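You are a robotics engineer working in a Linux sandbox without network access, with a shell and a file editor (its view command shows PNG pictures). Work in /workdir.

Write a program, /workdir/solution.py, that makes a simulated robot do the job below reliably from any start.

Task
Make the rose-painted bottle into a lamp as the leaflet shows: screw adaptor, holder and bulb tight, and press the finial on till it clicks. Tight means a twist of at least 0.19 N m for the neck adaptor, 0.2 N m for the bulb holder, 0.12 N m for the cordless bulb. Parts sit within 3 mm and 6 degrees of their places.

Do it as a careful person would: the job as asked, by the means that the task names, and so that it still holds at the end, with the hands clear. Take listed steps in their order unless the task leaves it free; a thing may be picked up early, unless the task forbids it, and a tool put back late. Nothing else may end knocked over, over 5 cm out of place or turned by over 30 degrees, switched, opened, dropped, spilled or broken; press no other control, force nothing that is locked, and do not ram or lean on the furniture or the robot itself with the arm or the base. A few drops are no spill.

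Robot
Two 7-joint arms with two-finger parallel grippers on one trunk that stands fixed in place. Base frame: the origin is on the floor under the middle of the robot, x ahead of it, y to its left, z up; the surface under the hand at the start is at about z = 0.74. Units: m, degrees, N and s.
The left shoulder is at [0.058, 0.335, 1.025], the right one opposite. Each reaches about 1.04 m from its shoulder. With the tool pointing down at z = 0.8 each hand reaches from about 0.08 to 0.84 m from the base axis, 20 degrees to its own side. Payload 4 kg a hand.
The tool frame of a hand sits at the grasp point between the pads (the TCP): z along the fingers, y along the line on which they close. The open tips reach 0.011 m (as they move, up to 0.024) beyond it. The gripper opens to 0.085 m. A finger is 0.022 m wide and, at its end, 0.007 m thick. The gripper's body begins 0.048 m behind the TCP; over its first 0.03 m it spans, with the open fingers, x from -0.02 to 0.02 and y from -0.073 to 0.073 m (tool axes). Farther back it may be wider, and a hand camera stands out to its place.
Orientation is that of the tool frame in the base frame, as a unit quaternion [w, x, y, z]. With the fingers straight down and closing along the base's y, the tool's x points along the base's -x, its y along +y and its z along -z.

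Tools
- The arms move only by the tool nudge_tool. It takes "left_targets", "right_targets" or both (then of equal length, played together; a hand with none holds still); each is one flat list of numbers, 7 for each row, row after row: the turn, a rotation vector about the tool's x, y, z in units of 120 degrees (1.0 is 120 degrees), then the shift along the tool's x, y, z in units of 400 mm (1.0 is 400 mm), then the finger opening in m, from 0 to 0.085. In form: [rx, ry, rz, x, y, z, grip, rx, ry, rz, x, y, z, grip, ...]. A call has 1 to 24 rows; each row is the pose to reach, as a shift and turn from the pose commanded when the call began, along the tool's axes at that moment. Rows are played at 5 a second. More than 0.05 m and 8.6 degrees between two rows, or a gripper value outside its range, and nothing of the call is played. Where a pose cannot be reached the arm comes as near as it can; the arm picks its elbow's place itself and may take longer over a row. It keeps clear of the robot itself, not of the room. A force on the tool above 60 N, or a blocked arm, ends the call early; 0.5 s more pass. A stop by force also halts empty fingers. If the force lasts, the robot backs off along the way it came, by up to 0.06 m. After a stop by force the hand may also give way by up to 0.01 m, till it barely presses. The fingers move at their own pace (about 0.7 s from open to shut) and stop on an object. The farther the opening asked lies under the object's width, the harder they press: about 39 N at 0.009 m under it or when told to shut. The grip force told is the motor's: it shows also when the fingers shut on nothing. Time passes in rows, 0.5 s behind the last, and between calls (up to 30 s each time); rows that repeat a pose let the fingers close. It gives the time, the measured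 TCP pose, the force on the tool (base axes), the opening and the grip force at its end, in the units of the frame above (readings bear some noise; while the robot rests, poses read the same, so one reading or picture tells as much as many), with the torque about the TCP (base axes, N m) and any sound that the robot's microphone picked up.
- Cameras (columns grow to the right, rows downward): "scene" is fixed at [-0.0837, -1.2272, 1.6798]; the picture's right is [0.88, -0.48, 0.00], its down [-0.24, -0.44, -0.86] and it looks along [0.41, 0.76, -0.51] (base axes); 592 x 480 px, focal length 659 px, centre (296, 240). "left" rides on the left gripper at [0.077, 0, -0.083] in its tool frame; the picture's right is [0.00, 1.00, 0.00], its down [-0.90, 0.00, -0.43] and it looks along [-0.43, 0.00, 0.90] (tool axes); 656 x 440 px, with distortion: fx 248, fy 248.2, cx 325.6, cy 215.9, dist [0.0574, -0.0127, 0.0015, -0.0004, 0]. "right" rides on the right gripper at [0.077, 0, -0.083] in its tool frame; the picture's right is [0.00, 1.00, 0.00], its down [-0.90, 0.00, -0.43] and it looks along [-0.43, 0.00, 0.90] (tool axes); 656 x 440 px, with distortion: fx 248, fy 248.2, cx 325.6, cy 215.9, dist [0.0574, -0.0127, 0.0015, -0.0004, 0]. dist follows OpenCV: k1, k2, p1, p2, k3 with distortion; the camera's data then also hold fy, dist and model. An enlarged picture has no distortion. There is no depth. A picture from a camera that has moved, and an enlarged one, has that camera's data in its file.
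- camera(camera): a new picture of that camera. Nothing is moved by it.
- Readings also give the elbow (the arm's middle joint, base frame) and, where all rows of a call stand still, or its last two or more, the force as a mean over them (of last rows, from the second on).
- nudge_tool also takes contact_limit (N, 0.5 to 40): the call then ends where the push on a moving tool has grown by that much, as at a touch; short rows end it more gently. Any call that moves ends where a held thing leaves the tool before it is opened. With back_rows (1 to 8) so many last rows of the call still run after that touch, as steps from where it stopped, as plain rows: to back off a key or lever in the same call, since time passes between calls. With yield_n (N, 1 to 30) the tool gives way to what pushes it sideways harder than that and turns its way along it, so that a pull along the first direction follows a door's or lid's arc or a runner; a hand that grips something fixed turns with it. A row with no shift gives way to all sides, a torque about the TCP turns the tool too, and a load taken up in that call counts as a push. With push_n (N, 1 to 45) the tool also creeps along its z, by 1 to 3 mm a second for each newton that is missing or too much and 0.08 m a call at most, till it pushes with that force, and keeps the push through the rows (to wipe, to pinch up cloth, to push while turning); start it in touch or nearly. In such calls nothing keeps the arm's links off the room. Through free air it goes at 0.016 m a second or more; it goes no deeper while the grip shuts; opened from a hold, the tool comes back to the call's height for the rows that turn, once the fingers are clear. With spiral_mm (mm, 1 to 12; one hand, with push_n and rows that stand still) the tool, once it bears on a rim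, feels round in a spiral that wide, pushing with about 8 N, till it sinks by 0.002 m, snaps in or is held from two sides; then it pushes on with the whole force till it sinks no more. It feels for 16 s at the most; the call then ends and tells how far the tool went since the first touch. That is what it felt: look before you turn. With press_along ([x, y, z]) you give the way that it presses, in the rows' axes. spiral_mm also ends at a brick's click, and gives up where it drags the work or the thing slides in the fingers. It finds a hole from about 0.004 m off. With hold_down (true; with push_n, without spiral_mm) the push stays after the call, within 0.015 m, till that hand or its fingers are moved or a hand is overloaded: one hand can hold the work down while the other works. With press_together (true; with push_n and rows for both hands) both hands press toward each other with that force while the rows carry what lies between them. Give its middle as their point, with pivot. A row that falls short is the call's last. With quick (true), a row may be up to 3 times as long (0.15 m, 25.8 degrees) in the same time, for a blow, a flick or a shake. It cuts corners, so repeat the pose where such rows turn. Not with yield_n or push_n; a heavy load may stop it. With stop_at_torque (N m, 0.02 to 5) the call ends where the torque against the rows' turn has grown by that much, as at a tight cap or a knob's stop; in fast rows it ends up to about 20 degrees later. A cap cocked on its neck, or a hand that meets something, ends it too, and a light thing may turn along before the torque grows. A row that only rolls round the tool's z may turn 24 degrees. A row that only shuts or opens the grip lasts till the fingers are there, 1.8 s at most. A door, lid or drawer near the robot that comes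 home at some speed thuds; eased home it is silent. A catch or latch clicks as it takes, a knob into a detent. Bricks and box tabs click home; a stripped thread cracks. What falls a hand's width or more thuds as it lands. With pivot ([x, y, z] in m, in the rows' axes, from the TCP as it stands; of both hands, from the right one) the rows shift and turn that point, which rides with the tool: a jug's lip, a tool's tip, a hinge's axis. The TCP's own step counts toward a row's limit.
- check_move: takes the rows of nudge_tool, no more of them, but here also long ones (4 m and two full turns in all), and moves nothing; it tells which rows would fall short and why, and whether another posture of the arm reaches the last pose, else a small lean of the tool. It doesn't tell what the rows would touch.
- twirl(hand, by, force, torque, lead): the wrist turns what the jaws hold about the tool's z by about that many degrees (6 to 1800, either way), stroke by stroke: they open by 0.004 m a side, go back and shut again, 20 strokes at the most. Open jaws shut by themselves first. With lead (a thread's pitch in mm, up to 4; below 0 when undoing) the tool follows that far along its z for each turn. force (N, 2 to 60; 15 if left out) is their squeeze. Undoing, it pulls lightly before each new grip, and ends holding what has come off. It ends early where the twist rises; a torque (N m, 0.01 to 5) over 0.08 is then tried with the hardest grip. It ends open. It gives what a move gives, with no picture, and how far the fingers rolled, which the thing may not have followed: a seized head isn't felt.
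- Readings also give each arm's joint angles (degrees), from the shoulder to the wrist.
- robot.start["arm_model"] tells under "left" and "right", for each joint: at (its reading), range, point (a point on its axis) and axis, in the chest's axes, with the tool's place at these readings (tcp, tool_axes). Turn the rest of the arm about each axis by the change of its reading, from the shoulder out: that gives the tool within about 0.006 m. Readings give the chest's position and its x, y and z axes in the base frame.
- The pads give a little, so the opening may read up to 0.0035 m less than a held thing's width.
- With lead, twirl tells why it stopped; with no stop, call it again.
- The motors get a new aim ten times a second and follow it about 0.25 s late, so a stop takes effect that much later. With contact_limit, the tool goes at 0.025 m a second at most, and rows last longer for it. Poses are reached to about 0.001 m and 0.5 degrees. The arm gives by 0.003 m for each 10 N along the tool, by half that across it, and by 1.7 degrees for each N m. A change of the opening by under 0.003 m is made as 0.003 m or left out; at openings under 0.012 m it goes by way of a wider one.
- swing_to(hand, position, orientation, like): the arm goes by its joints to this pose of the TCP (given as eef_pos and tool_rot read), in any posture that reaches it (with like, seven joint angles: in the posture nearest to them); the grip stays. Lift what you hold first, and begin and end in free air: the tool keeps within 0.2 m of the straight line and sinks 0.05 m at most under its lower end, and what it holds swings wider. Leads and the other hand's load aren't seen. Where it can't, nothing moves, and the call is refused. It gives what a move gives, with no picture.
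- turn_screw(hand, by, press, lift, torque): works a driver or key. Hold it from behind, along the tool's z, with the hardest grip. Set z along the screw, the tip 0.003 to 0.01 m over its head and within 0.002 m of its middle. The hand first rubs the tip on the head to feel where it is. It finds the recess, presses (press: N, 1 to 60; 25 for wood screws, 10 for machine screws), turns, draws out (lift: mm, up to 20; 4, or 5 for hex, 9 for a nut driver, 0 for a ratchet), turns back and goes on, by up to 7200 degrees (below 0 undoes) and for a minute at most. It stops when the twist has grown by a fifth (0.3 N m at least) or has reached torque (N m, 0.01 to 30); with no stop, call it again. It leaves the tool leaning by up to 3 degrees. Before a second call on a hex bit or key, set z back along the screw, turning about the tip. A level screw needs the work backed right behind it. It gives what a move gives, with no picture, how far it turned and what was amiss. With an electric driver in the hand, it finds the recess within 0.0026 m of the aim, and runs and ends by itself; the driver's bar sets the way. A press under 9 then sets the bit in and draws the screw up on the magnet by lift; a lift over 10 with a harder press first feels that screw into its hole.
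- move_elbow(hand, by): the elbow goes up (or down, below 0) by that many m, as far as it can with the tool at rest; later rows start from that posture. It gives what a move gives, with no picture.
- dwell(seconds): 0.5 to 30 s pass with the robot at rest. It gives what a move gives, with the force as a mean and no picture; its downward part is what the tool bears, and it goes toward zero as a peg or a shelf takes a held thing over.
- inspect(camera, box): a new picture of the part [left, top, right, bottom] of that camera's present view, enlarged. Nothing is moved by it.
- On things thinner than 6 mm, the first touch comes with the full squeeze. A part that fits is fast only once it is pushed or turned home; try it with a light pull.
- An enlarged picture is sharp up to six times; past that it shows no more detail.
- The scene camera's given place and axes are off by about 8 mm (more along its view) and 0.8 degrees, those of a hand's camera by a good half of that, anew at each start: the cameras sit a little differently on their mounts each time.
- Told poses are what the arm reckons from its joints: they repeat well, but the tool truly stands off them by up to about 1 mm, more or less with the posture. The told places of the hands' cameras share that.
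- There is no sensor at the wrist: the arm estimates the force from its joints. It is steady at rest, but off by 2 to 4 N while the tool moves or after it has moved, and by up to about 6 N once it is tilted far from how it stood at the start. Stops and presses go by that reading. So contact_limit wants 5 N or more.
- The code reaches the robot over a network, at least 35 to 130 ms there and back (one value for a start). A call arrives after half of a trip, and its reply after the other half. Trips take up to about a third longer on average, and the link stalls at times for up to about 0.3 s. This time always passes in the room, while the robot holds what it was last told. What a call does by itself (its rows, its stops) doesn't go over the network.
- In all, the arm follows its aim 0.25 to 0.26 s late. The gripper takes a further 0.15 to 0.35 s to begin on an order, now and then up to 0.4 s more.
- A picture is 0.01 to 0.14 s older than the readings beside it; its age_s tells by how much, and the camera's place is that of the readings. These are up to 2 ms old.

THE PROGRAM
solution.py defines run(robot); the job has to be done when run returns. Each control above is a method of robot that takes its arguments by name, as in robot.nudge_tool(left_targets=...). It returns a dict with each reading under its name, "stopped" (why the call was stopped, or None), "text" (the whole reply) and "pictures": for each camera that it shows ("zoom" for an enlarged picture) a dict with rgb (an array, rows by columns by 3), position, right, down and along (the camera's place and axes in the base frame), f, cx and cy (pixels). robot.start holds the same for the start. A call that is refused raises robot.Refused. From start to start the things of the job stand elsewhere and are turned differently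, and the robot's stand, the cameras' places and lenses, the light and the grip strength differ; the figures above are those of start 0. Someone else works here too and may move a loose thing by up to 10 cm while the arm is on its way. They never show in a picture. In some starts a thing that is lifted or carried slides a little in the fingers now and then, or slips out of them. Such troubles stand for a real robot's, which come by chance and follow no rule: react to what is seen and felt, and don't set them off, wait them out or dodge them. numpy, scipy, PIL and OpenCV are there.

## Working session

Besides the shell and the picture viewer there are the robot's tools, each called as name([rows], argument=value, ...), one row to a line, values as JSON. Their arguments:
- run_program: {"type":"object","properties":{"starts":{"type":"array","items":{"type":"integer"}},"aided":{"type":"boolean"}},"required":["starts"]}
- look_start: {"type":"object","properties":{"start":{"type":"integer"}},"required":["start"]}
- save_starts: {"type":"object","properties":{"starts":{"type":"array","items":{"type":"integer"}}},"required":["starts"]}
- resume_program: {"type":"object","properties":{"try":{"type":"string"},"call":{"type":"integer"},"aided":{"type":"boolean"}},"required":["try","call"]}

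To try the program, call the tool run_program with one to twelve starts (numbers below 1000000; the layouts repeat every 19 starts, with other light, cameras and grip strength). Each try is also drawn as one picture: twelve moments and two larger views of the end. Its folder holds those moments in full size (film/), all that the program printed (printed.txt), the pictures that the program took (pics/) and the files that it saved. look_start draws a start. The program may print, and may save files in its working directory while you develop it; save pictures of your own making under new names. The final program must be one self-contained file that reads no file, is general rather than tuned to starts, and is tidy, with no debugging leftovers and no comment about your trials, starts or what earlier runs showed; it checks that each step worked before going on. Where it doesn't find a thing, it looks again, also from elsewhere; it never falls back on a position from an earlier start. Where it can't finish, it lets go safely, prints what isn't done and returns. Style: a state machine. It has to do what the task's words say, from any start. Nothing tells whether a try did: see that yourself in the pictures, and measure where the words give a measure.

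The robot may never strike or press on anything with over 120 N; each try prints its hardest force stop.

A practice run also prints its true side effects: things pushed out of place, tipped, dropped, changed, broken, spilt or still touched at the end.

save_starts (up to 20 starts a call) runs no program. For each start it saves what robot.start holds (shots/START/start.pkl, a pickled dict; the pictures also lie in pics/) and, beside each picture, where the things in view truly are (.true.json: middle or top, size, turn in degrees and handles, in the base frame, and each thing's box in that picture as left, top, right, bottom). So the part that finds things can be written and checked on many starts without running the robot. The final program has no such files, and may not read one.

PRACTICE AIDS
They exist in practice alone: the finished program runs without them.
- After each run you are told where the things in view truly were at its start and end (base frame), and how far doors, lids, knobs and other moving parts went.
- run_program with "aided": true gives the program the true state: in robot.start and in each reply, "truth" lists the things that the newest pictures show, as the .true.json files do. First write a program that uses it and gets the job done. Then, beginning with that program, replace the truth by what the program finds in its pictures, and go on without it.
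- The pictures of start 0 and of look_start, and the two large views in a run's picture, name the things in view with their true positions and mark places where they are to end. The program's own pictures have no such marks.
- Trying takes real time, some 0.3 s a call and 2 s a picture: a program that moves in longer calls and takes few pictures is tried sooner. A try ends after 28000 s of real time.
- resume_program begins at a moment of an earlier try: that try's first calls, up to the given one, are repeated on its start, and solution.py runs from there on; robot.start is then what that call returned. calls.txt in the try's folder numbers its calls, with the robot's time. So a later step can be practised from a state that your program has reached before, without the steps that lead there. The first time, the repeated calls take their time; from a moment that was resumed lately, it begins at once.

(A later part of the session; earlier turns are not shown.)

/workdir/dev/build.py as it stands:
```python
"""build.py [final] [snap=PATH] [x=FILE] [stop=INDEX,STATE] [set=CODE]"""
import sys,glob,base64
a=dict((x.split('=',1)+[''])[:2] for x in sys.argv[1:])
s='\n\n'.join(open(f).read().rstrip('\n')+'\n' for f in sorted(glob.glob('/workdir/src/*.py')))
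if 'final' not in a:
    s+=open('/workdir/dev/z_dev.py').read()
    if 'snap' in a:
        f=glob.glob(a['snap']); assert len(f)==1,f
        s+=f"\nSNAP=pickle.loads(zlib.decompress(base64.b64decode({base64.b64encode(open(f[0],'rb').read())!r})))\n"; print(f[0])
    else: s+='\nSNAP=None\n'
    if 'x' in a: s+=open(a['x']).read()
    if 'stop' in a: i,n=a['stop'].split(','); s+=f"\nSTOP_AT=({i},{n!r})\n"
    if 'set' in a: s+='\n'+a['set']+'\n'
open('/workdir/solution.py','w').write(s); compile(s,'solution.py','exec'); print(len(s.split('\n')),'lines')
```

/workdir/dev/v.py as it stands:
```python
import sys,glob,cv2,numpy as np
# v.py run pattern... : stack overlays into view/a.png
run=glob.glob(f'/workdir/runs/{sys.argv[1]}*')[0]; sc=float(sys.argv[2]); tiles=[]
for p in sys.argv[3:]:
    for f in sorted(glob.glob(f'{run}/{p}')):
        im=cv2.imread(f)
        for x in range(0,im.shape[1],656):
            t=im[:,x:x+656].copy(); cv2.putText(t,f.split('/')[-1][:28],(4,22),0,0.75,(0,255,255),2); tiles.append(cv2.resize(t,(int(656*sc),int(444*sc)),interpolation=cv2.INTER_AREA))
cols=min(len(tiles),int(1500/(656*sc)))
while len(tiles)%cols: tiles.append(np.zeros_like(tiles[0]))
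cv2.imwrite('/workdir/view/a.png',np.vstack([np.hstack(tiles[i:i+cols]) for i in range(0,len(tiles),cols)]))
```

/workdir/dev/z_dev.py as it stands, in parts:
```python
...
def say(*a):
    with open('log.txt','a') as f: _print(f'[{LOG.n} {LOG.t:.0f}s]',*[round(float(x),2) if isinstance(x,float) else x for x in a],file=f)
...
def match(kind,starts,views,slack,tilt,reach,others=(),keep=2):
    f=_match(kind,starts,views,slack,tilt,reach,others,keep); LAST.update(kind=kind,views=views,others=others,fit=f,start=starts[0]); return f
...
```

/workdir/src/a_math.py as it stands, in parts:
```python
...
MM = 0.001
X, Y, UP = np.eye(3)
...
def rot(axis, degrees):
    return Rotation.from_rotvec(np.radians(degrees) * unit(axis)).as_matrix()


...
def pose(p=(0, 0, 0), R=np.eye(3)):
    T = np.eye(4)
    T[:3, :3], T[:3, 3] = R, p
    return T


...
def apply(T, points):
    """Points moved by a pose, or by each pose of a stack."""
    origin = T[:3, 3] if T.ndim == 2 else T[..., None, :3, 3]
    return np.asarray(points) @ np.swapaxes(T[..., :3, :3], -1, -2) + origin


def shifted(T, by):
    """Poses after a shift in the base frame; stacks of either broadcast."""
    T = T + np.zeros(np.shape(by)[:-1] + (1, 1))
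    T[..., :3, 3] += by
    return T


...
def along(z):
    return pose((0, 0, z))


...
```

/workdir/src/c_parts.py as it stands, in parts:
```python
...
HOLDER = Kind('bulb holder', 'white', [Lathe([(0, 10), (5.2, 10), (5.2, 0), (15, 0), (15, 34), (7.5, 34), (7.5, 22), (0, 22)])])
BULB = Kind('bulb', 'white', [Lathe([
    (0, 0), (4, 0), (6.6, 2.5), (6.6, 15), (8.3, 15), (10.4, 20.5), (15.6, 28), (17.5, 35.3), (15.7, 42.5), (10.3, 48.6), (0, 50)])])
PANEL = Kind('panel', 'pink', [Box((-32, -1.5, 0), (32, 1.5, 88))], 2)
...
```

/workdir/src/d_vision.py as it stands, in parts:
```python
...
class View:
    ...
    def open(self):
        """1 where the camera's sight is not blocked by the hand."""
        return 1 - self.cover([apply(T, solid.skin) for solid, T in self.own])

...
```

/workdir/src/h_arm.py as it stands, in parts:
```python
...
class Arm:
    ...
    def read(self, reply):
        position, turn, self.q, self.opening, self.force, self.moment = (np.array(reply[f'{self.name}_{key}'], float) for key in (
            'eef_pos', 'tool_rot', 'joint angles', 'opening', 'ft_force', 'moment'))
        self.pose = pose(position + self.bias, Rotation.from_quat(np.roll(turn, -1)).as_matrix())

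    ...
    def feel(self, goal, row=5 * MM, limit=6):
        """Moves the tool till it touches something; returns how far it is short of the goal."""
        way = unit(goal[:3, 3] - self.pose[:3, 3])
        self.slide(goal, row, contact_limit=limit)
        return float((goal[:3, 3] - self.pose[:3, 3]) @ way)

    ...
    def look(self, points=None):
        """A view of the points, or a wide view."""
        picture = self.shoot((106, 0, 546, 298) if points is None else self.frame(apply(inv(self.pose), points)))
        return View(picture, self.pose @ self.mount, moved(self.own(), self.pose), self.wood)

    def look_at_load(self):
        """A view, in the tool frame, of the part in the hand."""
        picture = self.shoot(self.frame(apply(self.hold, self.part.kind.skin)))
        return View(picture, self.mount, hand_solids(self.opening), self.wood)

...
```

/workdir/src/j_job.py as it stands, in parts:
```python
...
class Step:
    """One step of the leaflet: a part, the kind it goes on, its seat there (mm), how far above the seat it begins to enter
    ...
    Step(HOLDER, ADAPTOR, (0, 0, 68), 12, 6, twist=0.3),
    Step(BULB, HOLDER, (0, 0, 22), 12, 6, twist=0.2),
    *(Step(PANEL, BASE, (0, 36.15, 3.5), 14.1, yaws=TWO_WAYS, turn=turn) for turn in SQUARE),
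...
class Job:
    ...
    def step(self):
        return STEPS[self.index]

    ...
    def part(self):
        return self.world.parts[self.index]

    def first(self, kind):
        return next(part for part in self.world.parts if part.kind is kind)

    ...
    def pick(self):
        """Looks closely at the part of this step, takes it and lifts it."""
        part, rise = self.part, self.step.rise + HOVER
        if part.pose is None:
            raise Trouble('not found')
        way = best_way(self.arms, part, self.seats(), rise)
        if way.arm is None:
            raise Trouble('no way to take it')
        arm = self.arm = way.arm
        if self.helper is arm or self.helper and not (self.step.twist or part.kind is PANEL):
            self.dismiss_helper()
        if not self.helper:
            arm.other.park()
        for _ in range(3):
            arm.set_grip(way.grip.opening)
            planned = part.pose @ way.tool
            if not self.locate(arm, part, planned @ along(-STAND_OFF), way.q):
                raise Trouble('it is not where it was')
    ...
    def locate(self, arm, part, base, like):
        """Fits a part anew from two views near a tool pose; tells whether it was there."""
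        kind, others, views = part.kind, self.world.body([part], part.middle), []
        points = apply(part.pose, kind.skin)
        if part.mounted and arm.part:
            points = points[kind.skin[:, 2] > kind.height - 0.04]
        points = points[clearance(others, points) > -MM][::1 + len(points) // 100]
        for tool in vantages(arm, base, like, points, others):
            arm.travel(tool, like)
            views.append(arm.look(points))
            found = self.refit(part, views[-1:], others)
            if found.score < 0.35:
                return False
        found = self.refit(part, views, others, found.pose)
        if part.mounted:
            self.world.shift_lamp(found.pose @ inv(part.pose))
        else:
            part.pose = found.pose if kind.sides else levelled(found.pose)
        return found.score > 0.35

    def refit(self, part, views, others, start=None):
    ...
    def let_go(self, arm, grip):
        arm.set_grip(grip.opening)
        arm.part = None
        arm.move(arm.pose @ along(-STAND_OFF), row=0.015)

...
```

```bash
cd /workdir && cat runs/023_start0/log.txt | grep -v route | sed 's/the force on the tool changed by as much as was asked; the commanded pose now lies on the row.s line[^[]*//' | cut -c1-250; python dev/v.py 023 0.45 'o*'
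```

```text
[203 361s] == pick 5 black bead real 1 wait 1
[203 361s]  way black bead right cost 0.97 lean 32.75 tilt 15.0 q [ 66.  76. -42.  37.  75.  77.  76.] cpu 0.4
[207 370s]  fit black bead 1 score 0.63 160 moved [ 1.15  0.35 -2.53] tilt 38.93 yaw -26.54 spread 0.63 
[209 372s]  fit black bead 1 score 0.69 164 moved [-0.88 -0.25 -0.78] tilt 37.97 yaw -8.54 spread 0.52 
[209 372s]  fit black bead 2 score 0.64 326 moved [-0.28 -0.4  -1.17] tilt 38.4 yaw -3.14 spread 0.33 true-fit [-0.58 -0.62  0.27] tilt 39 yaw -108.0
[209 372s]  way black bead right cost 0.84 lean 24.18 tilt 15.0 q [ 63.  75. -42.  33.  65.  75.  75.] cpu 0.2
[213 378s] PRINT grasp 28.8 [0.9 2.3 1.6]
[215 380s]  hold black bead score 0.63 148 moved [-0.12  0.67  0.41] turned [-0.78 -2.16 -0.15] o 28.8 middle [-0.31  0.02 21.36]
[215 380s] == place 5 black bead real 19 wait 18
[217 383s]  fit neck adaptor 1 score 0.85 32 moved [ 0.16 -0.8   0.59] tilt 0.14 yaw -30.37 spread 1.77 
[219 384s]  fit neck adaptor 1 score 0.73 21 moved [ 0.26 -0.62  0.21] tilt 0.15 yaw -30.13 spread 1.59 
[219 384s]  fit neck adaptor 2 score 0.88 53 moved [ 0.13 -0.61  0.91] tilt 0.16 yaw -30.26 spread 0.57 true-fit [-0.33 -0.39 -0.35] tilt 0 yaw -160.0
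[221 386s]  hold black bead score 0.78 149 moved [0.29 0.08 0.05] turned [-0.51  2.31  0.02] o 28.8 middle [-0.02  0.09 21.41]
[226 391s] PRINT entry 24.13 28.5 [0.4 2.9 1. ]
[228 394s] PRINT rest 0.0 0.0 [-1.  -0.3  6.3]
[231 398s] == check 5 black bead real 47 wait 45
[232 398s] PRINT check 0.85 (np.float64(0.000807172947385834), np.float64(0.7652535296736567))
[232 398s] == pick 6 shade base real 48 wait 45
[232 398s]  way shade base left cost 0.29 lean 0.42 tilt 0.0 q [-21.  54. -52.  88.  47.  61. -42.] cpu 0.42
[237 411s]  fit shade base 1 score 0.85 58 moved [ 0.32 -1.63  1.16] tilt 0.0 yaw -0.04 spread 0.21 
[239 412s]  fit shade base 1 score 0.75 78 moved [ 0.43 -1.56  1.09] tilt 0.0 yaw -0.08 spread 0.26 
[239 412s]  fit shade base 2 score 0.79 136 moved [ 0.37 -1.61  1.07] tilt 0.0 yaw -0.06 spread 0.19 true-fit [-0.47  0.39 -0.42] tilt 0 yaw -90.0
[239 412s]  way shade base left cost 0.19 lean 0.0 tilt 0.0 q [-21.  54. -51.  88.  46.  61. -42.] cpu 0.26
[243 419s] PRINT grasp 9.7 [-0.7 -0.8  1. ]
[245 420s]  hold shade base score 0.72 51 moved [ 0.17  0.4  -0.38] turned [0.13 0.43 0.07] o 9.7 middle [ 0.51 36.21 20.63]
[245 420s] == place 6 shade base real 67 wait 64
[248 424s]  fit neck adaptor 1 score 0.6 36 moved [-0.46 -1.04  1.15] tilt 0.09 yaw -30.34 spread 1.39 
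[250 425s]  fit neck adaptor 1 score 0.75 26 moved [-0.44 -1.33  0.75] tilt 0.14 yaw -30.18 spread 1.51 
[250 425s]  fit neck adaptor 2 score 0.67 62 moved [-0.48 -1.21  0.79] tilt 0.02 yaw -30.14 spread 0.57 true-fit [ 0.15  0.82 -1.15] tilt 0 yaw -160.0
[252 426s]  hold shade base score 0.74 51 moved [ 0.05 -0.02 -0.23] turned [-0.02 -0.12  0.01] o 9.7 middle [ 0.56 36.19 20.4 ]
[255 430s] PRINT entry 10.91 15.5 [-1.3 -0.3  1.3]
[257 434s] nudge_tool left STOP stopped in row 8 (left hand): [] [0.5756, 0.0807, 0.9927] F [-1.3, -0.4, 1.5] M [-0.05, -0.18, 0.27] o 0.01
[257 434s] PRINT rest 0.5 0.0 [-1.3 -0.4  1.5]
[259 436s] == check 6 shade base real 89 wait 85
[260 436s] PRINT check 0.79 (np.float64(0.0003516848445620641), np.float64(0.26132425926776603))
[260 436s] == pick 7 bulb holder real 89 wait 86
[260 436s]  way bulb holder right cost 0.43 lean 14.55 tilt 15.0 q [ -1.  60. -23.  53.   8.  62.  63.] cpu 1.17
[265 450s]  fit bulb holder 1 score 0.88 87 moved [-0.65  1.18 -3.09] tilt 0.0 yaw 1.92 spread 0.57 
[268 452s]  fit bulb holder 1 score 0.89 78 moved [-0.47  0.73 -3.29] tilt 0.0 yaw 0.57 spread 0.57 
[268 452s]  fit bulb holder 2 score 0.86 169 moved [-0.49  1.   -2.56] tilt 0.0 yaw 1.19 spread 0.34 true-fit [-0.47 -0.71  0.88] tilt 0 yaw 51.0
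[268 452s]  way bulb holder right cost 0.12 lean 15.0 tilt 15.0 q [ -1.  61. -23.  53.   7.  62.  64.] cpu 0.99
[271 458s] PRINT grasp 29.5 [-0.1  1.5  1.6]
[273 459s]  hold bulb holder score 0.82 80 moved [-0.59  0.16  0.5 ] turned [-0.07 -0.59  0.09] o 29.5 middle [-2.78  0.01 22.59]
[273 459s] == place 7 bulb holder real 112 wait 105
[276 463s]  fit neck adaptor 1 score 0.56 17 moved [ 0.06  1.27 -0.35] tilt 0.03 yaw -30.15 spread 1.8 
[278 464s]  fit neck adaptor 1 score 0.35 13 moved [ 0.69  1.26 -0.07] tilt 0.04 yaw -30.12 spread 1.78 
[278 464s]  fit neck adaptor 2 score 0.87 30 moved [ 0.58  1.04 -1.66] tilt 0.03 yaw -30.02 spread 0.75 true-fit [-0.44 -0.22  0.52] tilt 0 yaw -160.0
[280 465s]  hold bulb holder score 0.83 81 moved [-0.02  0.02  0.03] turned [-0.08 -0.    0.08] o 29.5 middle [-2.8   0.03 22.62]
[285 470s] PRINT entry 8.12 12.0 [ 0.4  2.5 -0.1]
[286 472s] nudge_tool right STOP stopped in row 7 (right hand): [] [0.5865, 0.0415, 1.0117] F [-0.9, 1.8, -0.8] M [-0.06, 0.03, 0.1] o 0.03
[286 472s] PRINT rest 6.53 6.0 [-0.9  1.8 -0.8]
[288 475s] == screw 7 bulb holder real 140 wait 133
[295 489s]  fit bottle 1 score 0.81 50 moved [-0.94 -1.05  1.65] tilt 0.03 yaw -30.27 spread 0.92 
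[297 490s]  fit bottle 1 score 0.8 67 moved [-0.67 -1.01  1.36] tilt 0.06 yaw -29.51 spread 0.81 
[297 490s]  fit bottle 2 score 0.81 119 moved [-0.66 -1.4   1.73] tilt 0.08 yaw -28.77 spread 0.51 true-fit [-0.75 -0.76 -1.21] tilt 0 yaw 41.0
[302 497s] PRINT grasp 57.6 [-5.4 -0.3 -1.6]
[304 498s]  fit bulb holder 1 score 0.92 95 moved [ 0.59  0.69 -1.74] tilt 0.02 yaw 15.62 spread 0.5 
[306 500s]  fit bulb holder 1 score 0.75 95 moved [ 0.6   0.7  -0.97] tilt 0.08 yaw 15.78 spread 0.51 
[306 500s]  fit bulb holder 2 score 0.82 194 moved [ 0.61  0.66 -1.14] tilt 0.05 yaw 15.12 spread 0.31 true-fit [-0.15 -1.38  0.92] tilt 0 yaw 66.0
[310 505s] PRINT grasp 29.9 [0.8 2.  2.1]
[311 570s] twirl right   ['fingers rolled: 890.0', 'strokes: 6'] [0.5858, 0.0439, 1.0109] F [1.8, 1.2, 0.1] M [-0.19, 0.35, 0.05] o 0.04
[312 635s] twirl right STOP the twist at the wrist rose to the torque asked for ['fingers rolled: 553.0', 'strokes: 6'] [0.5858, 0.0441, 1.0117] F [1.0, 2.4, -0.3] M [-0.31, 0.31, 0.05] o 0.04
[315 638s] == check 7 bulb holder real 626 wait 618
[316 638s] PRINT check 0.82 (np.float64(0.0010312548453654913), np.float64(0.8146727682911684))
[316 638s] == pick 8 bulb real 626 wait 618
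[316 638s]  way bulb right cost 2.63 lean 23.9 tilt 90.0 q [-19.  48. -58. 118.  88.  36. -35.] cpu 0.2
[321 648s]  fit bulb 1 score 0.79 200 moved [-2.28  0.87  1.59] tilt 75.63 yaw 65.99 spread 0.61 
[324 651s]  fit bulb 1 score 0.56 178 moved [-1.44  1.08  0.43] tilt 72.19 yaw 56.15 spread 0.53 
[324 651s]  fit bulb 2 score 0.66 375 moved [-1.57  1.01  0.16] tilt 72.03 yaw 75.22 spread 0.32 true-fit [ 0.41 -0.79 -0.71] tilt 72 yaw -142.0
[324 651s]  way bulb right cost 1.85 lean 14.68 tilt 75.0 q [ -6.  50. -55. 103.  68.  56. -21.] cpu 0.13
[327 656s] PRINT grasp 34.6 [1.6 1.2 1.6]
[329 658s]  hold bulb score 0.61 149 moved [ 1.1  -0.1  -0.47] turned [-0.01 -0.45 -0.32] o 34.6 middle [-9.24  0.05 21.15]
[329 658s] == place 8 bulb real 646 wait 637
[332 664s]  fit bulb holder 1 score 0.86 49 moved [-0.36 -0.65 -0.6 ] tilt 0.03 yaw -30.37 spread 1.09 
[334 665s]  fit bulb holder 1 score 0.86 61 moved [-0.46 -0.22 -0.74] tilt 0.06 yaw -30.08 spread 0.67 
[334 665s]  fit bulb holder 2 score 0.85 111 moved [-0.4  -0.37 -0.8 ] tilt 0.02 yaw -30.23 spread 0.62 true-fit [ 0.25 -1.02  1.72] tilt 0 yaw 50.0
[336 666s]  hold bulb score 0.36 149 moved [-0.12 -0.43  0.22] turned [0.55 0.71 1.93] o 34.6 middle [-9.36 -0.38 21.37]
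[341 672s] PRINT entry 11.99 12.0 [-0.6  0.8  6.7]
[341 672s] PRINT bulb: it does not enter
[341 672s] == recover 8 bulb real 668 wait 659
[341 672s] PRINT END index 8 real 668 wait 659 pics 31
```

View /workdir/view/a.png

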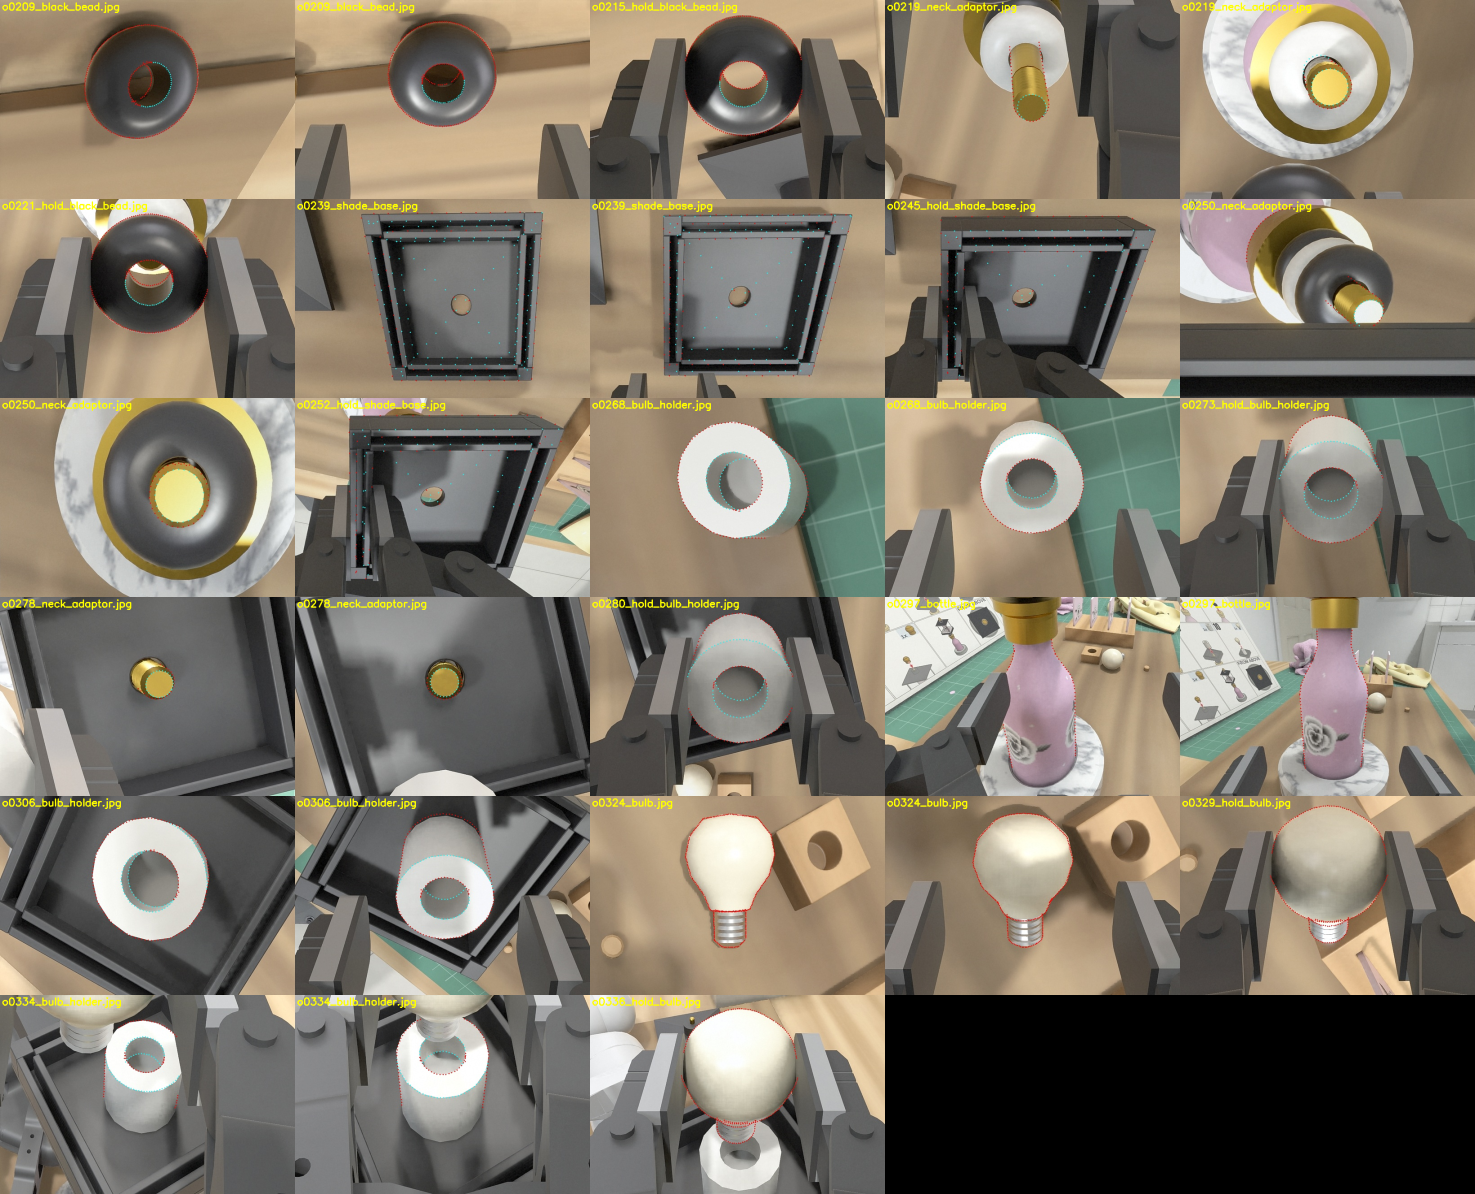

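```bash
cd /workdir && python dev/v.py 023 0.76 'o0324*' 'o0329*' 'o0334*' 'o0336*'
```

```text
(no output)
```

View /workdir/view/a.png

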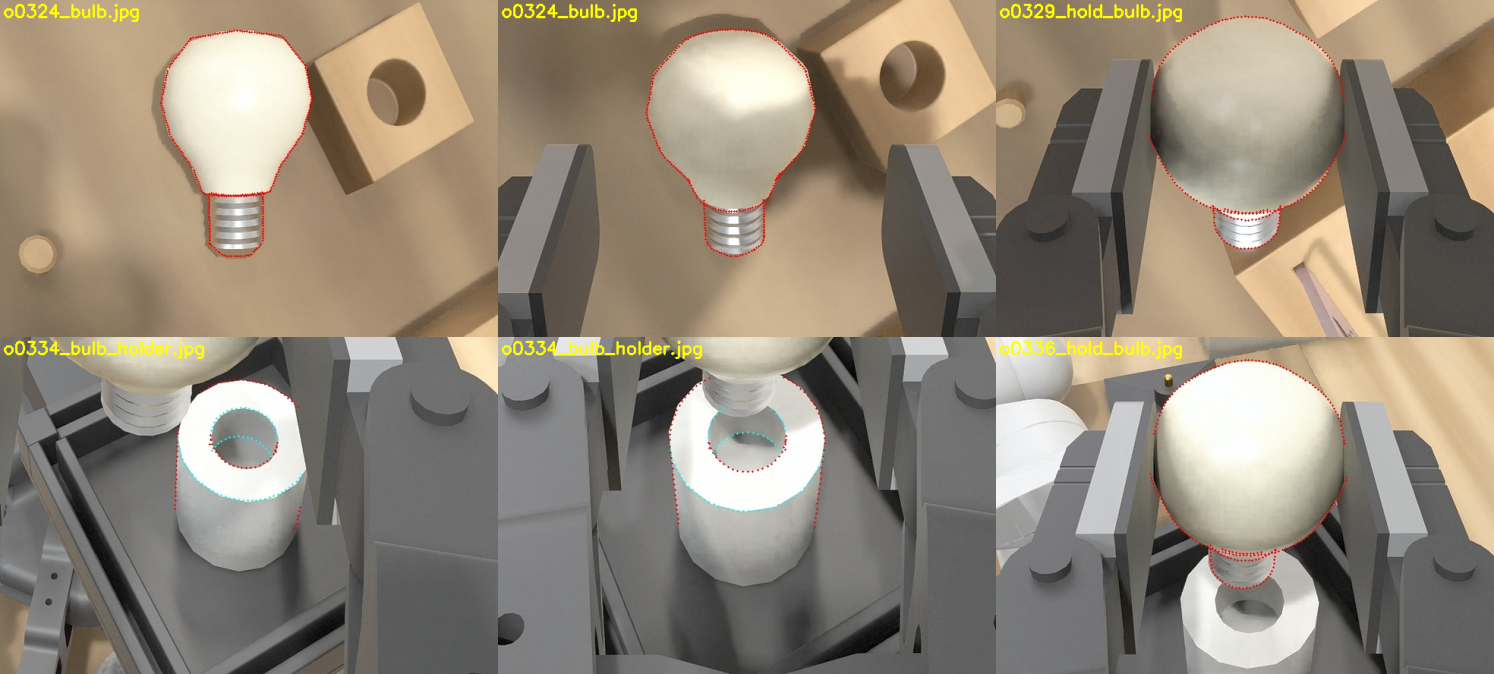

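```bash
cd /workdir && cat > dev/exp.py <<'EOF'
def tr(*names):
    for t in LOG.truth:
        if any(n in t['name'] for n in names): say('   truth',t['name'],t['centre'],t['tilt'],t['yaw'],t['foot_top_z'])
def experiment(job):
    global VERBOSE
    VERBOSE=True
    arm=job.arm; part=job.part
    arm.look_at_load(); tr('bulb')
    arm.feel(shifted(arm.pose,-0.006*UP),row=MM,limit=10)
    arm.look_at_load(); tr('bulb')
    part.pose,part.mounted=job.first(HOLDER).pose@along(0.031),True
    job.let_go(arm,job.grip)
    arm.look(apply(part.pose,BULB.skin)); tr('bulb')
    VERBOSE=False
    job.survey=job.screw
    return 'go on'
EOF
python dev/build.py snap='runs/023_start0/s0341_8_rec*' x=dev/exp.py set=KEEP=True || ls runs/023_start0/*.snap
```

```text
runs/023_start0/s0341_8_recover.snap
1722 lines
```

resume_program(try="023_start0", call=341, aided=true)

```text
start 0: the program ran to its end; ended at 853 s after 53 calls; force stops 0; side effects: none; picture: runs/024_start0/film.png
truly, at the start (base frame, m): lamp foot middle [0.585, 0.045, 0.763], turned -90.0 degrees; lamp bottle middle [0.716, 0.084, 0.824], turned 62.0 degrees; brass dish middle [0.45, -0.186, 0.753], turned 21.0 degrees; wooden bead middle [0.451, 0.053, 0.755], turned 43.0 degrees; wooden bead middle [0.67, -0.251, 0.755], turned -93.0 degrees; wooden bead middle [0.428, 0.355, 0.751], turned -107.0 degrees; shade base middle [0.573, 0.235, 0.758], turned -90.0 degrees; shade panel middle [0.531, -0.265, 0.796], turned -90.0 degrees; shade panel middle [0.567, -0.265, 0.796], turned -90.0 degrees; shade panel middle [0.603, -0.265, 0.796], turned -90.0 degrees; shade panel middle [0.639, -0.265, 0.796], turned -90.0 degrees; shade roof middle [0.615, 0.35, 0.769], turned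 -90.0 degrees; neck adaptor middle [0.455, -0.079, 0.756], turned -92.0 degrees; bulb holder middle [0.727, -0.157, 0.766], turned 51.0 degrees; cordless bulb middle [0.543, -0.157, 0.762], turned -142.0 degrees; finial middle [0.425, 0.3, 0.754], turned 179.0 degrees
truly, at the end (base frame, m): lamp foot middle [0.585, 0.045, 0.763], turned -90.0 degrees; lamp bottle middle [0.586, 0.045, 0.836], turned 42.0 degrees; brass dish middle [0.586, 0.045, 0.92], turned 51.0 degrees; wooden bead middle [0.586, 0.045, 0.931], turned 19.0 degrees; wooden bead middle [0.585, 0.045, 0.957], turned -173.0 degrees; shade base middle [0.587, 0.045, 0.972], turned -77.0 degrees; shade panel middle [0.531, -0.265, 0.796], turned -90.0 degrees; shade panel middle [0.567, -0.265, 0.796], turned -90.0 degrees; shade panel middle [0.603, -0.265, 0.796], turned -90.0 degrees; shade panel middle [0.639, -0.265, 0.796], turned -90.0 degrees; shade roof middle [0.615, 0.35, 0.769], turned -90.0 degrees; neck adaptor middle [0.586, 0.045, 0.938], turned -161.0 degrees; bulb holder middle [0.586, 0.045, 0.984], turned 51.0 degrees; cordless bulb middle [0.586, 0.045, 1.015], turned -97.0 degrees; finial middle [0.422, 0.304, 0.75], turned 127.0 degrees; lamp board middle [0.585, 0.045, 0.759], turned -90.0 degrees
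[394 853s] panel: the hand meets something
[394 853s] END index 9 real 356 wait 354 pics 10
```

```bash
cd /workdir && cat > dev/l.sh <<'EOF'
#!/bin/bash
cat /workdir/runs/$1*/log.txt | grep -v ' route' | sed 's/the force on the tool changed by as much as was asked; the commanded pose now lies on the row.s line[^[]*//' | cut -c1-${2:-230}
EOF
chmod +x dev/l.sh; dev/l.sh 024; python dev/v.py 024 0.56 'o*'
```

```text
[343 676s] inspect right   [] None F None M None o None
[343 676s]    truth bulb holder [0.586, 0.045, 0.984] 0 54.0 [0.967, 1.001]
[343 676s]    truth cordless bulb [0.585, 0.045, 1.023] 0 -97.0 [0.998, 1.048]
[344 678s] nudge_tool right STOP stopped in row 7 (right hand): [] [0.5805, 0.0276, 1.0389] F [2.3, 1.9, 1.4] M [0.23, 0.73, 0.41] o 0.03
[345 678s] inspect right   [] None F None M None o None
[345 678s]    truth bulb holder [0.586, 0.045, 0.984] 0 54.0 [0.967, 1.001]
[345 678s]    truth cordless bulb [0.586, 0.045, 1.023] 0 -97.0 [0.998, 1.048]
[346 680s] nudge_tool right   [] [0.5806, 0.0274, 1.0386] F [2.6, 2.1, 0.5] M [0.12, 0.49, 0.44] o 0.05
[347 681s] nudge_tool right   [] [0.569, -0.01, 1.0491] F [-0.2, 1.6, 1.0] M [0.07, 0.55, 0.18] o 0.05
[348 681s] inspect right   [] None F None M None o None
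[348 681s]    truth bulb holder [0.586, 0.045, 0.984] 0 54.0 [0.967, 1.001]
[348 681s]    truth cordless bulb [0.586, 0.045, 1.023] 0 -97.0 [0.998, 1.048]
[348 681s] == screw 8 bulb real 14 wait 14
[363 715s]  fit bottle 1 score 0.81 54 moved [ 0.55 -0.07  0.27] tilt 0.02 yaw -30.31 spread 1.06 
[365 717s]  fit bottle 1 score 0.85 68 moved [ 0.55 -0.42 -0.29] tilt 0.02 yaw -30.09 spread 0.79 
[365 717s]  fit bottle 2 score 0.84 121 moved [ 0.51 -0.38  0.16] tilt 0.04 yaw -29.53 spread 0.6 true-fit [-0.27  0.33  0.56] tilt 0 yaw 42.0
[370 724s] PRINT grasp 56.5 [0.9 1.5 1.6]
[373 726s]  fit bulb 1 score 0.97 169 moved [0.44 0.19 3.23] tilt 0.03 yaw -30.25 spread 0.21 
[375 728s]  fit bulb 1 score 0.42 141 moved [ 1.11 -0.18  4.43] tilt 0.13 yaw -29.49 spread 0.35 
[375 728s]  fit bulb 2 score 0.76 310 moved [0.54 0.13 3.24] tilt 0.19 yaw -30.02 spread 0.22 true-fit [-0.68  0.14 -1.68] tilt 0 yaw -97.0
[379 733s] PRINT grasp 34.6 [-0.8  0.4  0.7]
[380 800s] twirl left   ['fingers rolled: 890.0', 'strokes: 6'] [0.586, 0.0458, 1.0435] F [0.0, -0.9, 0.4] M [0.11, -0.3, 0.04] o 0.05
[381 838s] twirl left STOP the twist at the wrist rose to the torque asked for ['fingers rolled: 181.0', 'strokes: 4'] [0.5858, 0.0459, 1.0428] F [-1.2, 0.1, -0.1] M [-0.08, -0.37, -0.09] o 0.05
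[384 842s] == check 8 bulb real 346 wait 345
[385 842s] PRINT check 0.8 (np.float64(0.0020473392827653944), np.float64(0.39355672805261355))
[385 842s] == pick 9 panel real 347 wait 345
[385 842s]  way panel left cost 0.26 lean 15.0 tilt 15.0 q [ 42.  65. -22.  32.  10.  73.  39.] cpu 0.1
[389 848s]  fit panel 1 score 0.95 97 moved [0.09 0.38 0.97] tilt 0.0 yaw 90.03 spread 0.41 
[391 849s]  fit panel 1 score 0.92 84 moved [0.11 0.63 1.34] tilt 0.0 yaw 89.89 spread 0.85 
[391 849s]  fit panel 2 score 0.92 181 moved [0.1  0.39 1.  ] tilt 0.0 yaw 89.99 spread 0.35 true-fit [-1.12  0.14 -1.01] tilt 0 yaw -90.0
[391 849s]  way panel left cost 0.15 lean 15.0 tilt 15.0 q [ 42.  65. -22.  32.  10.  73.  39.] cpu 0.07
[393 852s] nudge_tool left   ['left hand out of reach, approached as far as the arm can: row 9 (row 9: the arm would meet the other arm; short by 0.006 m and 0.0 degrees)'] [0.5309, -0.2603, 0.8491] F [-0.4, 0.7, 1.5] M [-0.04, -0
[394 853s] PRINT panel: the hand meets something
[394 853s] == recover 9 panel real 356 wait 354
[394 853s] PRINT END index 9 real 356 wait 354 pics 10
```

View /workdir/view/a.png

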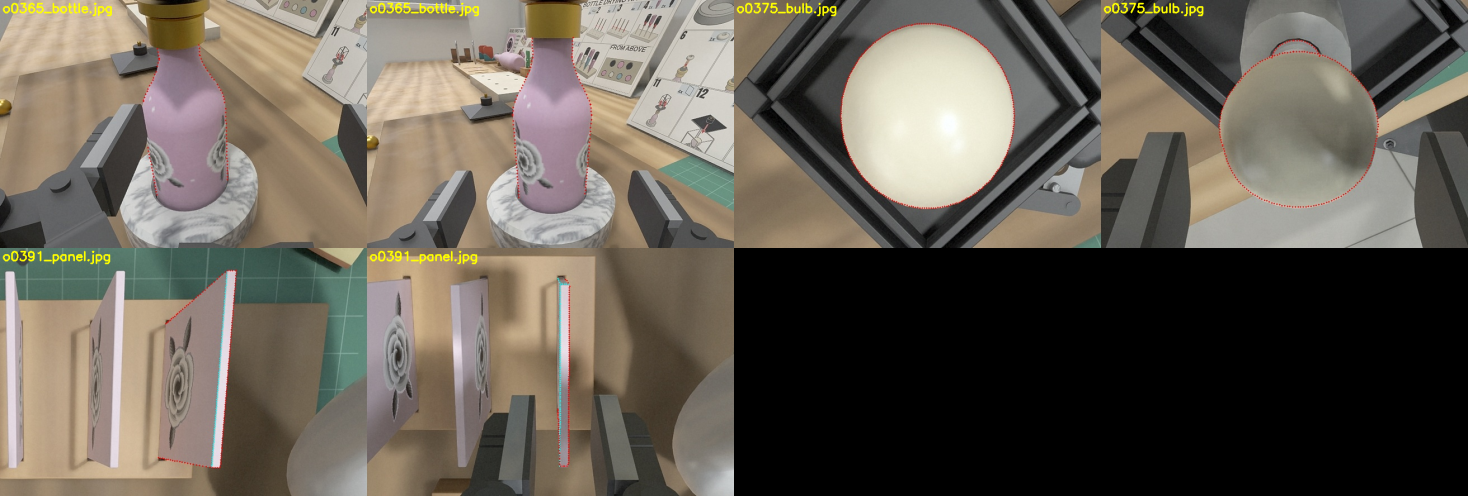

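```bash
cd /workdir && python - <<'EOF'
p='src/j_job.py'; s=open(p).read()
s=s.replace("Step(BULB, HOLDER, (0, 0, 22), 12, 6, twist=0.2)","Step(BULB, HOLDER, (0, 0, 23), 11, 8, twist=0.2)")
s=s.replace("self.helper and not (self.step.twist or part.kind is PANEL):","self.helper and not self.step.twist:")
s=s.replace("""        if part.mounted:
            return match(kind, [start], views, 2 * MM, (0.3, 0.3, 5), 2 * MM, others)""","""        if part.mounted:
            found = match(kind, [start], views, 2 * MM, (0.3, 0.3, 5), 2 * MM, others)
            if kind.sides and found.score < 0.6:
                starts = [start @ pose(R=rot(UP, yaw)) for yaw in range(-42, 45, 6)]
                found = match(kind, starts, views, 2 * MM, (0.3, 0.3, 5), 3 * MM, others)
            return found""")
open(p,'w').write(s)
EOF
python dev/build.py snap='runs/024_start0/s0385_9_pick*' stop=13,place set=KEEP=True || ls runs/024_start0/*.snap
```

```text
runs/024_start0/s0385_9_pick.snap
1712 lines
```

resume_program(try="024_start0", call=385, aided=true)

```text
start 0: the program ran to its end; ended at 1022 s after 135 calls; force stops 0; side effects: lamp roof is still touched; picture: runs/025_start0/film.png
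truly, at the start (base frame, m): lamp foot middle [0.585, 0.045, 0.763], turned -90.0 degrees; lamp bottle middle [0.716, 0.084, 0.824], turned 62.0 degrees; brass dish middle [0.45, -0.186, 0.753], turned 21.0 degrees; wooden bead middle [0.451, 0.053, 0.755], turned 43.0 degrees; wooden bead middle [0.67, -0.251, 0.755], turned -93.0 degrees; wooden bead middle [0.428, 0.355, 0.751], turned -107.0 degrees; shade base middle [0.573, 0.235, 0.758], turned -90.0 degrees; shade panel middle [0.531, -0.265, 0.796], turned -90.0 degrees; shade panel middle [0.567, -0.265, 0.796], turned -90.0 degrees; shade panel middle [0.603, -0.265, 0.796], turned -90.0 degrees; shade panel middle [0.639, -0.265, 0.796], turned -90.0 degrees; shade roof middle [0.615, 0.35, 0.769], turned -90.0 degrees; neck adaptor middle [0.455, -0.079, 0.756], turned -92.0 degrees; bulb holder middle [0.727, -0.157, 0.766], turned 51.0 degrees; cordless bulb middle [0.543, -0.157, 0.762], turned -142.0 degrees; finial middle [0.425, 0.3, 0.754], turned 179.0 degrees
truly, at the end (base frame, m): lamp foot middle [0.585, 0.045, 0.763], turned -90.0 degrees; lamp bottle middle [0.586, 0.045, 0.836], turned 42.0 degrees; brass dish middle [0.586, 0.045, 0.92], turned 50.0 degrees; shade base middle [0.587, 0.045, 0.972], turned -78.0 degrees; shade panel middle [0.578, 0.081, 1.011], turned 12.0 degrees; shade panel middle [0.55, 0.036, 1.011], turned -78.0 degrees; shade panel middle [0.594, 0.008, 1.011], turned -168.0 degrees; shade roof middle [0.615, 0.35, 0.83], turned -90.0 degrees; neck adaptor middle [0.586, 0.045, 0.938], turned -162.0 degrees; cordless bulb middle [0.586, 0.045, 1.015], turned -97.0 degrees; finial middle [0.422, 0.304, 0.75], turned 127.0 degrees; drying rack middle [0.73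, 0.565, 0.754], turned -90.0 degrees; lamp board middle [0.585, 0.045, 0.759], turned -90.0 degrees; tea towel middle [0.516, -0.481, 0.759], its own corners [[0.517, -0.432, 0.741], [0.595, -0.577, 0.742], [0.559, -0.56, 0.772], [0.411, -0.374, 0.741]], 24% lying open
[520 1022s] END index 13 real 337 wait 330 pics 31
```

```bash
cd /workdir && dev/l.sh 025 200 | grep -v ' 1 score'; python dev/v.py 025 0.45 'o*base*' 'o*hold_panel*' 'o*roof*'
```

```text
[386 843s] == pick 9 panel real 2 wait 1
[386 843s]  way panel left cost 0.26 lean 15.0 tilt 15.0 q [ 42.  65. -22.  32.  10.  73.  39.] cpu 0.12
[398 864s]  fit panel 2 score 0.92 179 moved [-0.02  0.42  0.8 ] tilt 0.01 yaw 89.96 spread 0.34 true-fit [-1.01  0.11 -0.81] tilt 0 yaw -90.0
[398 864s]  way panel left cost 0.17 lean 15.0 tilt 15.0 q [ 42.  65. -22.  32.  10.  73.  39.] cpu 0.08
[401 868s] PRINT grasp 2.9 [-3.   0.   1.6]
[403 870s]  hold panel score 0.91 60 moved [ 0.13 -0.1   0.03] turned [0.18 0.41 0.16] o 2.9 middle [-9.49  0.03 46.24]
[403 870s] == place 9 panel real 34 wait 33
[408 878s]  fit shade base 2 score 0.85 105 moved [-0.26 -1.29 -1.84] tilt 0.16 yaw 12.95 spread 0.31 true-fit [ 0.44  1.51 -0.13] tilt 0 yaw -77.0
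[410 879s]  hold panel score 0.96 62 moved [ 0.28 -0.19 -0.39] turned [ 0.21 -0.21  0.1 ] o 2.9 middle [-9.2  -0.16 45.85]
[415 884s] PRINT entry 10.24 14.1 [-0.1 -0.8  2.3]
[417 887s] nudge_tool left STOP stopped in row 7 (left hand): [] [0.5747, 0.0789, 1.0583] F [1.0, 1.0, 2.7] M [0.1, -0.04, 0.09] o 0.0
[417 887s] PRINT rest 1.25 0.0 [1.  1.  2.7]
[419 889s] == check 9 panel real 82 wait 80
[420 889s] PRINT check 0.69 (np.float64(0.0029739836634936198), np.float64(3.944716588530634))
[420 889s] == pick 10 panel real 82 wait 81
[420 889s]  way panel right cost 0.37 lean 15.0 tilt 15.0 q [-33.  49. -55.  87.  27.  59.  67.] cpu 0.09
[426 901s]  fit panel 2 score 0.94 284 moved [-0.12  1.2  -1.08] tilt 0.01 yaw 89.95 spread 0.32 true-fit [-0.91 -0.7   1.08] tilt 0 yaw -90.0
[426 901s]  way panel right cost 0.16 lean 15.0 tilt 15.0 q [-33.  49. -55.  87.  28.  59.  67.] cpu 0.08
[430 907s] PRINT grasp 2.9 [1.  0.9 0. ]
[432 908s]  hold panel score 0.94 57 moved [ 0.16 -0.1  -0.49] turned [-0.02  0.21 -0.18] o 2.9 middle [-8.22  0.01 46.36]
[432 908s] == place 10 panel real 107 wait 105
[436 912s]  fit shade base 2 score 0.74 87 moved [ 1.62  1.51 -1.22] tilt 0.15 yaw 12.93 spread 0.43 true-fit [-1.18  0.    1.09] tilt 0 yaw -77.0
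[438 914s]  hold panel score 0.98 54 moved [ 0.2  -0.05 -0.22] turned [ 0.15 -0.13  0.07] o 2.9 middle [-8.02 -0.04 46.14]
[443 919s] PRINT entry 10.48 14.1 [1.5 0.9 0.2]
[445 922s] PRINT rest 0.69 0.0 [0.  1.6 6.2]
[448 926s] == check 10 panel real 153 wait 150
[449 926s] PRINT check 0.45 (np.float64(0.0023097125413333217), np.float64(3.3588143949672955))
[449 926s] == pick 11 panel real 154 wait 151
[449 926s]  way panel right cost 0.23 lean 15.0 tilt 15.0 q [-19.  44. -28.  79.   5.  59.  85.] cpu 0.09
[455 933s]  fit panel 2 score 0.94 285 moved [-0.31  1.02 -0.6 ] tilt 0.0 yaw 89.94 spread 0.35 true-fit [-0.72 -0.56  0.6 ] tilt 0 yaw -90.0
[455 933s]  way panel right cost 0.11 lean 15.0 tilt 15.0 q [-18.  44. -28.  80.   5.  59.  85.] cpu 0.08
[459 938s] PRINT grasp 2.9 [ 0.4  2.  -0.4]
[461 939s]  hold panel score 0.94 54 moved [ 0.31  0.2  -0.19] turned [-0.05  0.04 -0.11] o 2.9 middle [-8.31 -0.02 46.18]
[461 939s] == place 11 panel real 173 wait 170
[466 948s]  fit shade base 2 score 0.8 88 moved [-1.61  1.26  0.14] tilt 0.09 yaw 13.02 spread 0.54 true-fit [ 0.43 -1.25  0.95] tilt 0 yaw -77.0
[468 950s]  hold panel score 0.9 55 moved [ 0.38 -0.09 -0.04] turned [0.06 0.54 0.06] o 2.9 middle [-7.93 -0.1  46.14]
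[473 955s] PRINT entry 10.69 14.1 [0.6 1.5 1.2]
[475 958s] nudge_tool right STOP stopped in row 7 (right hand): [] [0.5909, 0.0089, 1.0577] F [1.1, 1.0, 3.4] M [-0.23, 0.33, -0.1] o 0.0
[475 958s] PRINT rest 1.48 0.0 [1.1 1.  3.4]
[477 960s] == check 11 panel real 223 wait 219
[478 960s] PRINT check 0.17 (np.float64(0.001720119550565372), np.float64(2.0144677887576186))
[478 960s] == pick 12 panel real 224 wait 220
[478 960s]  way panel right cost 0.87 lean 30.0 tilt 30.0 q [  13.   57.  -24.   59.   46.   87. -130.] cpu 0.11
[484 969s]  fit panel 2 score 0.92 171 moved [-0.3   2.38 -1.19] tilt 0.0 yaw 89.91 spread 0.39 true-fit [-0.72 -1.95  1.18] tilt 0 yaw -90.0
[484 969s]  way panel right cost 0.56 lean 30.0 tilt 30.0 q [  13.   57.  -24.   58.   45.   87. -130.] cpu 0.09
[487 974s] PRINT grasp 2.9 [0.4 2.1 0.6]
[489 975s]  hold panel score 0.89 55 moved [-0.03  0.02  0.24] turned [-0.14 -0.56  0.07] o 2.9 middle [-17.13  -0.11  42.79]
[489 975s] == place 12 panel real 246 wait 242
[494 988s]  fit shade base 2 score 0.79 73 moved [ 1.05 -0.84 -0.32] tilt 0.1 yaw 12.68 spread 0.49 true-fit [-0.61 -1.41  1.26] tilt 0 yaw -77.0
[496 989s]  hold panel score 0.85 55 moved [ 0.09 -0.3   0.02] turned [0.36 0.15 0.15] o 2.9 middle [-17.04  -0.41  42.81]
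[501 994s] PRINT entry 9.71 14.1 [-0.7  0.6  1. ]
[503 997s] PRINT rest 0.69 0.0 [-0.5  1.2  4.7]
[506 1002s] == check 12 panel real 309 wait 304
[507 1002s] PRINT check 0.25 (np.float64(0.0015365039587301765), np.float64(1.670111473194027))
[507 1002s] == pick 13 roof real 310 wait 305
[507 1002s]  way roof left cost 0.5 lean 14.8 tilt 15.0 q [-40.  52. -53.  92.  40.  46.  22.] cpu 0.54
[514 1015s]  fit roof 2 score 0.88 208 moved [ 0.14 -0.86  0.9 ] tilt 0.0 yaw -0.08 spread 0.24 true-fit [-0.57 -0.45 -1.07] tilt 0 yaw -90.0
[514 1015s]  way roof left cost 0.36 lean 15.0 tilt 15.0 q [-40.  52. -53.  93.  40.  46.  22.] cpu 0.39
[518 1020s] PRINT grasp 21.6 [-1.7  0.9  2.2]
[520 1022s]  hold roof score 0.91 75 moved [ 0.35 -0.7  -0.16] turned [0.08 0.05 0.01] o 21.6 middle [-1.09 -0.02 25.44]
[520 1022s] PRINT END index 13 real 337 wait 330 pics 31
```

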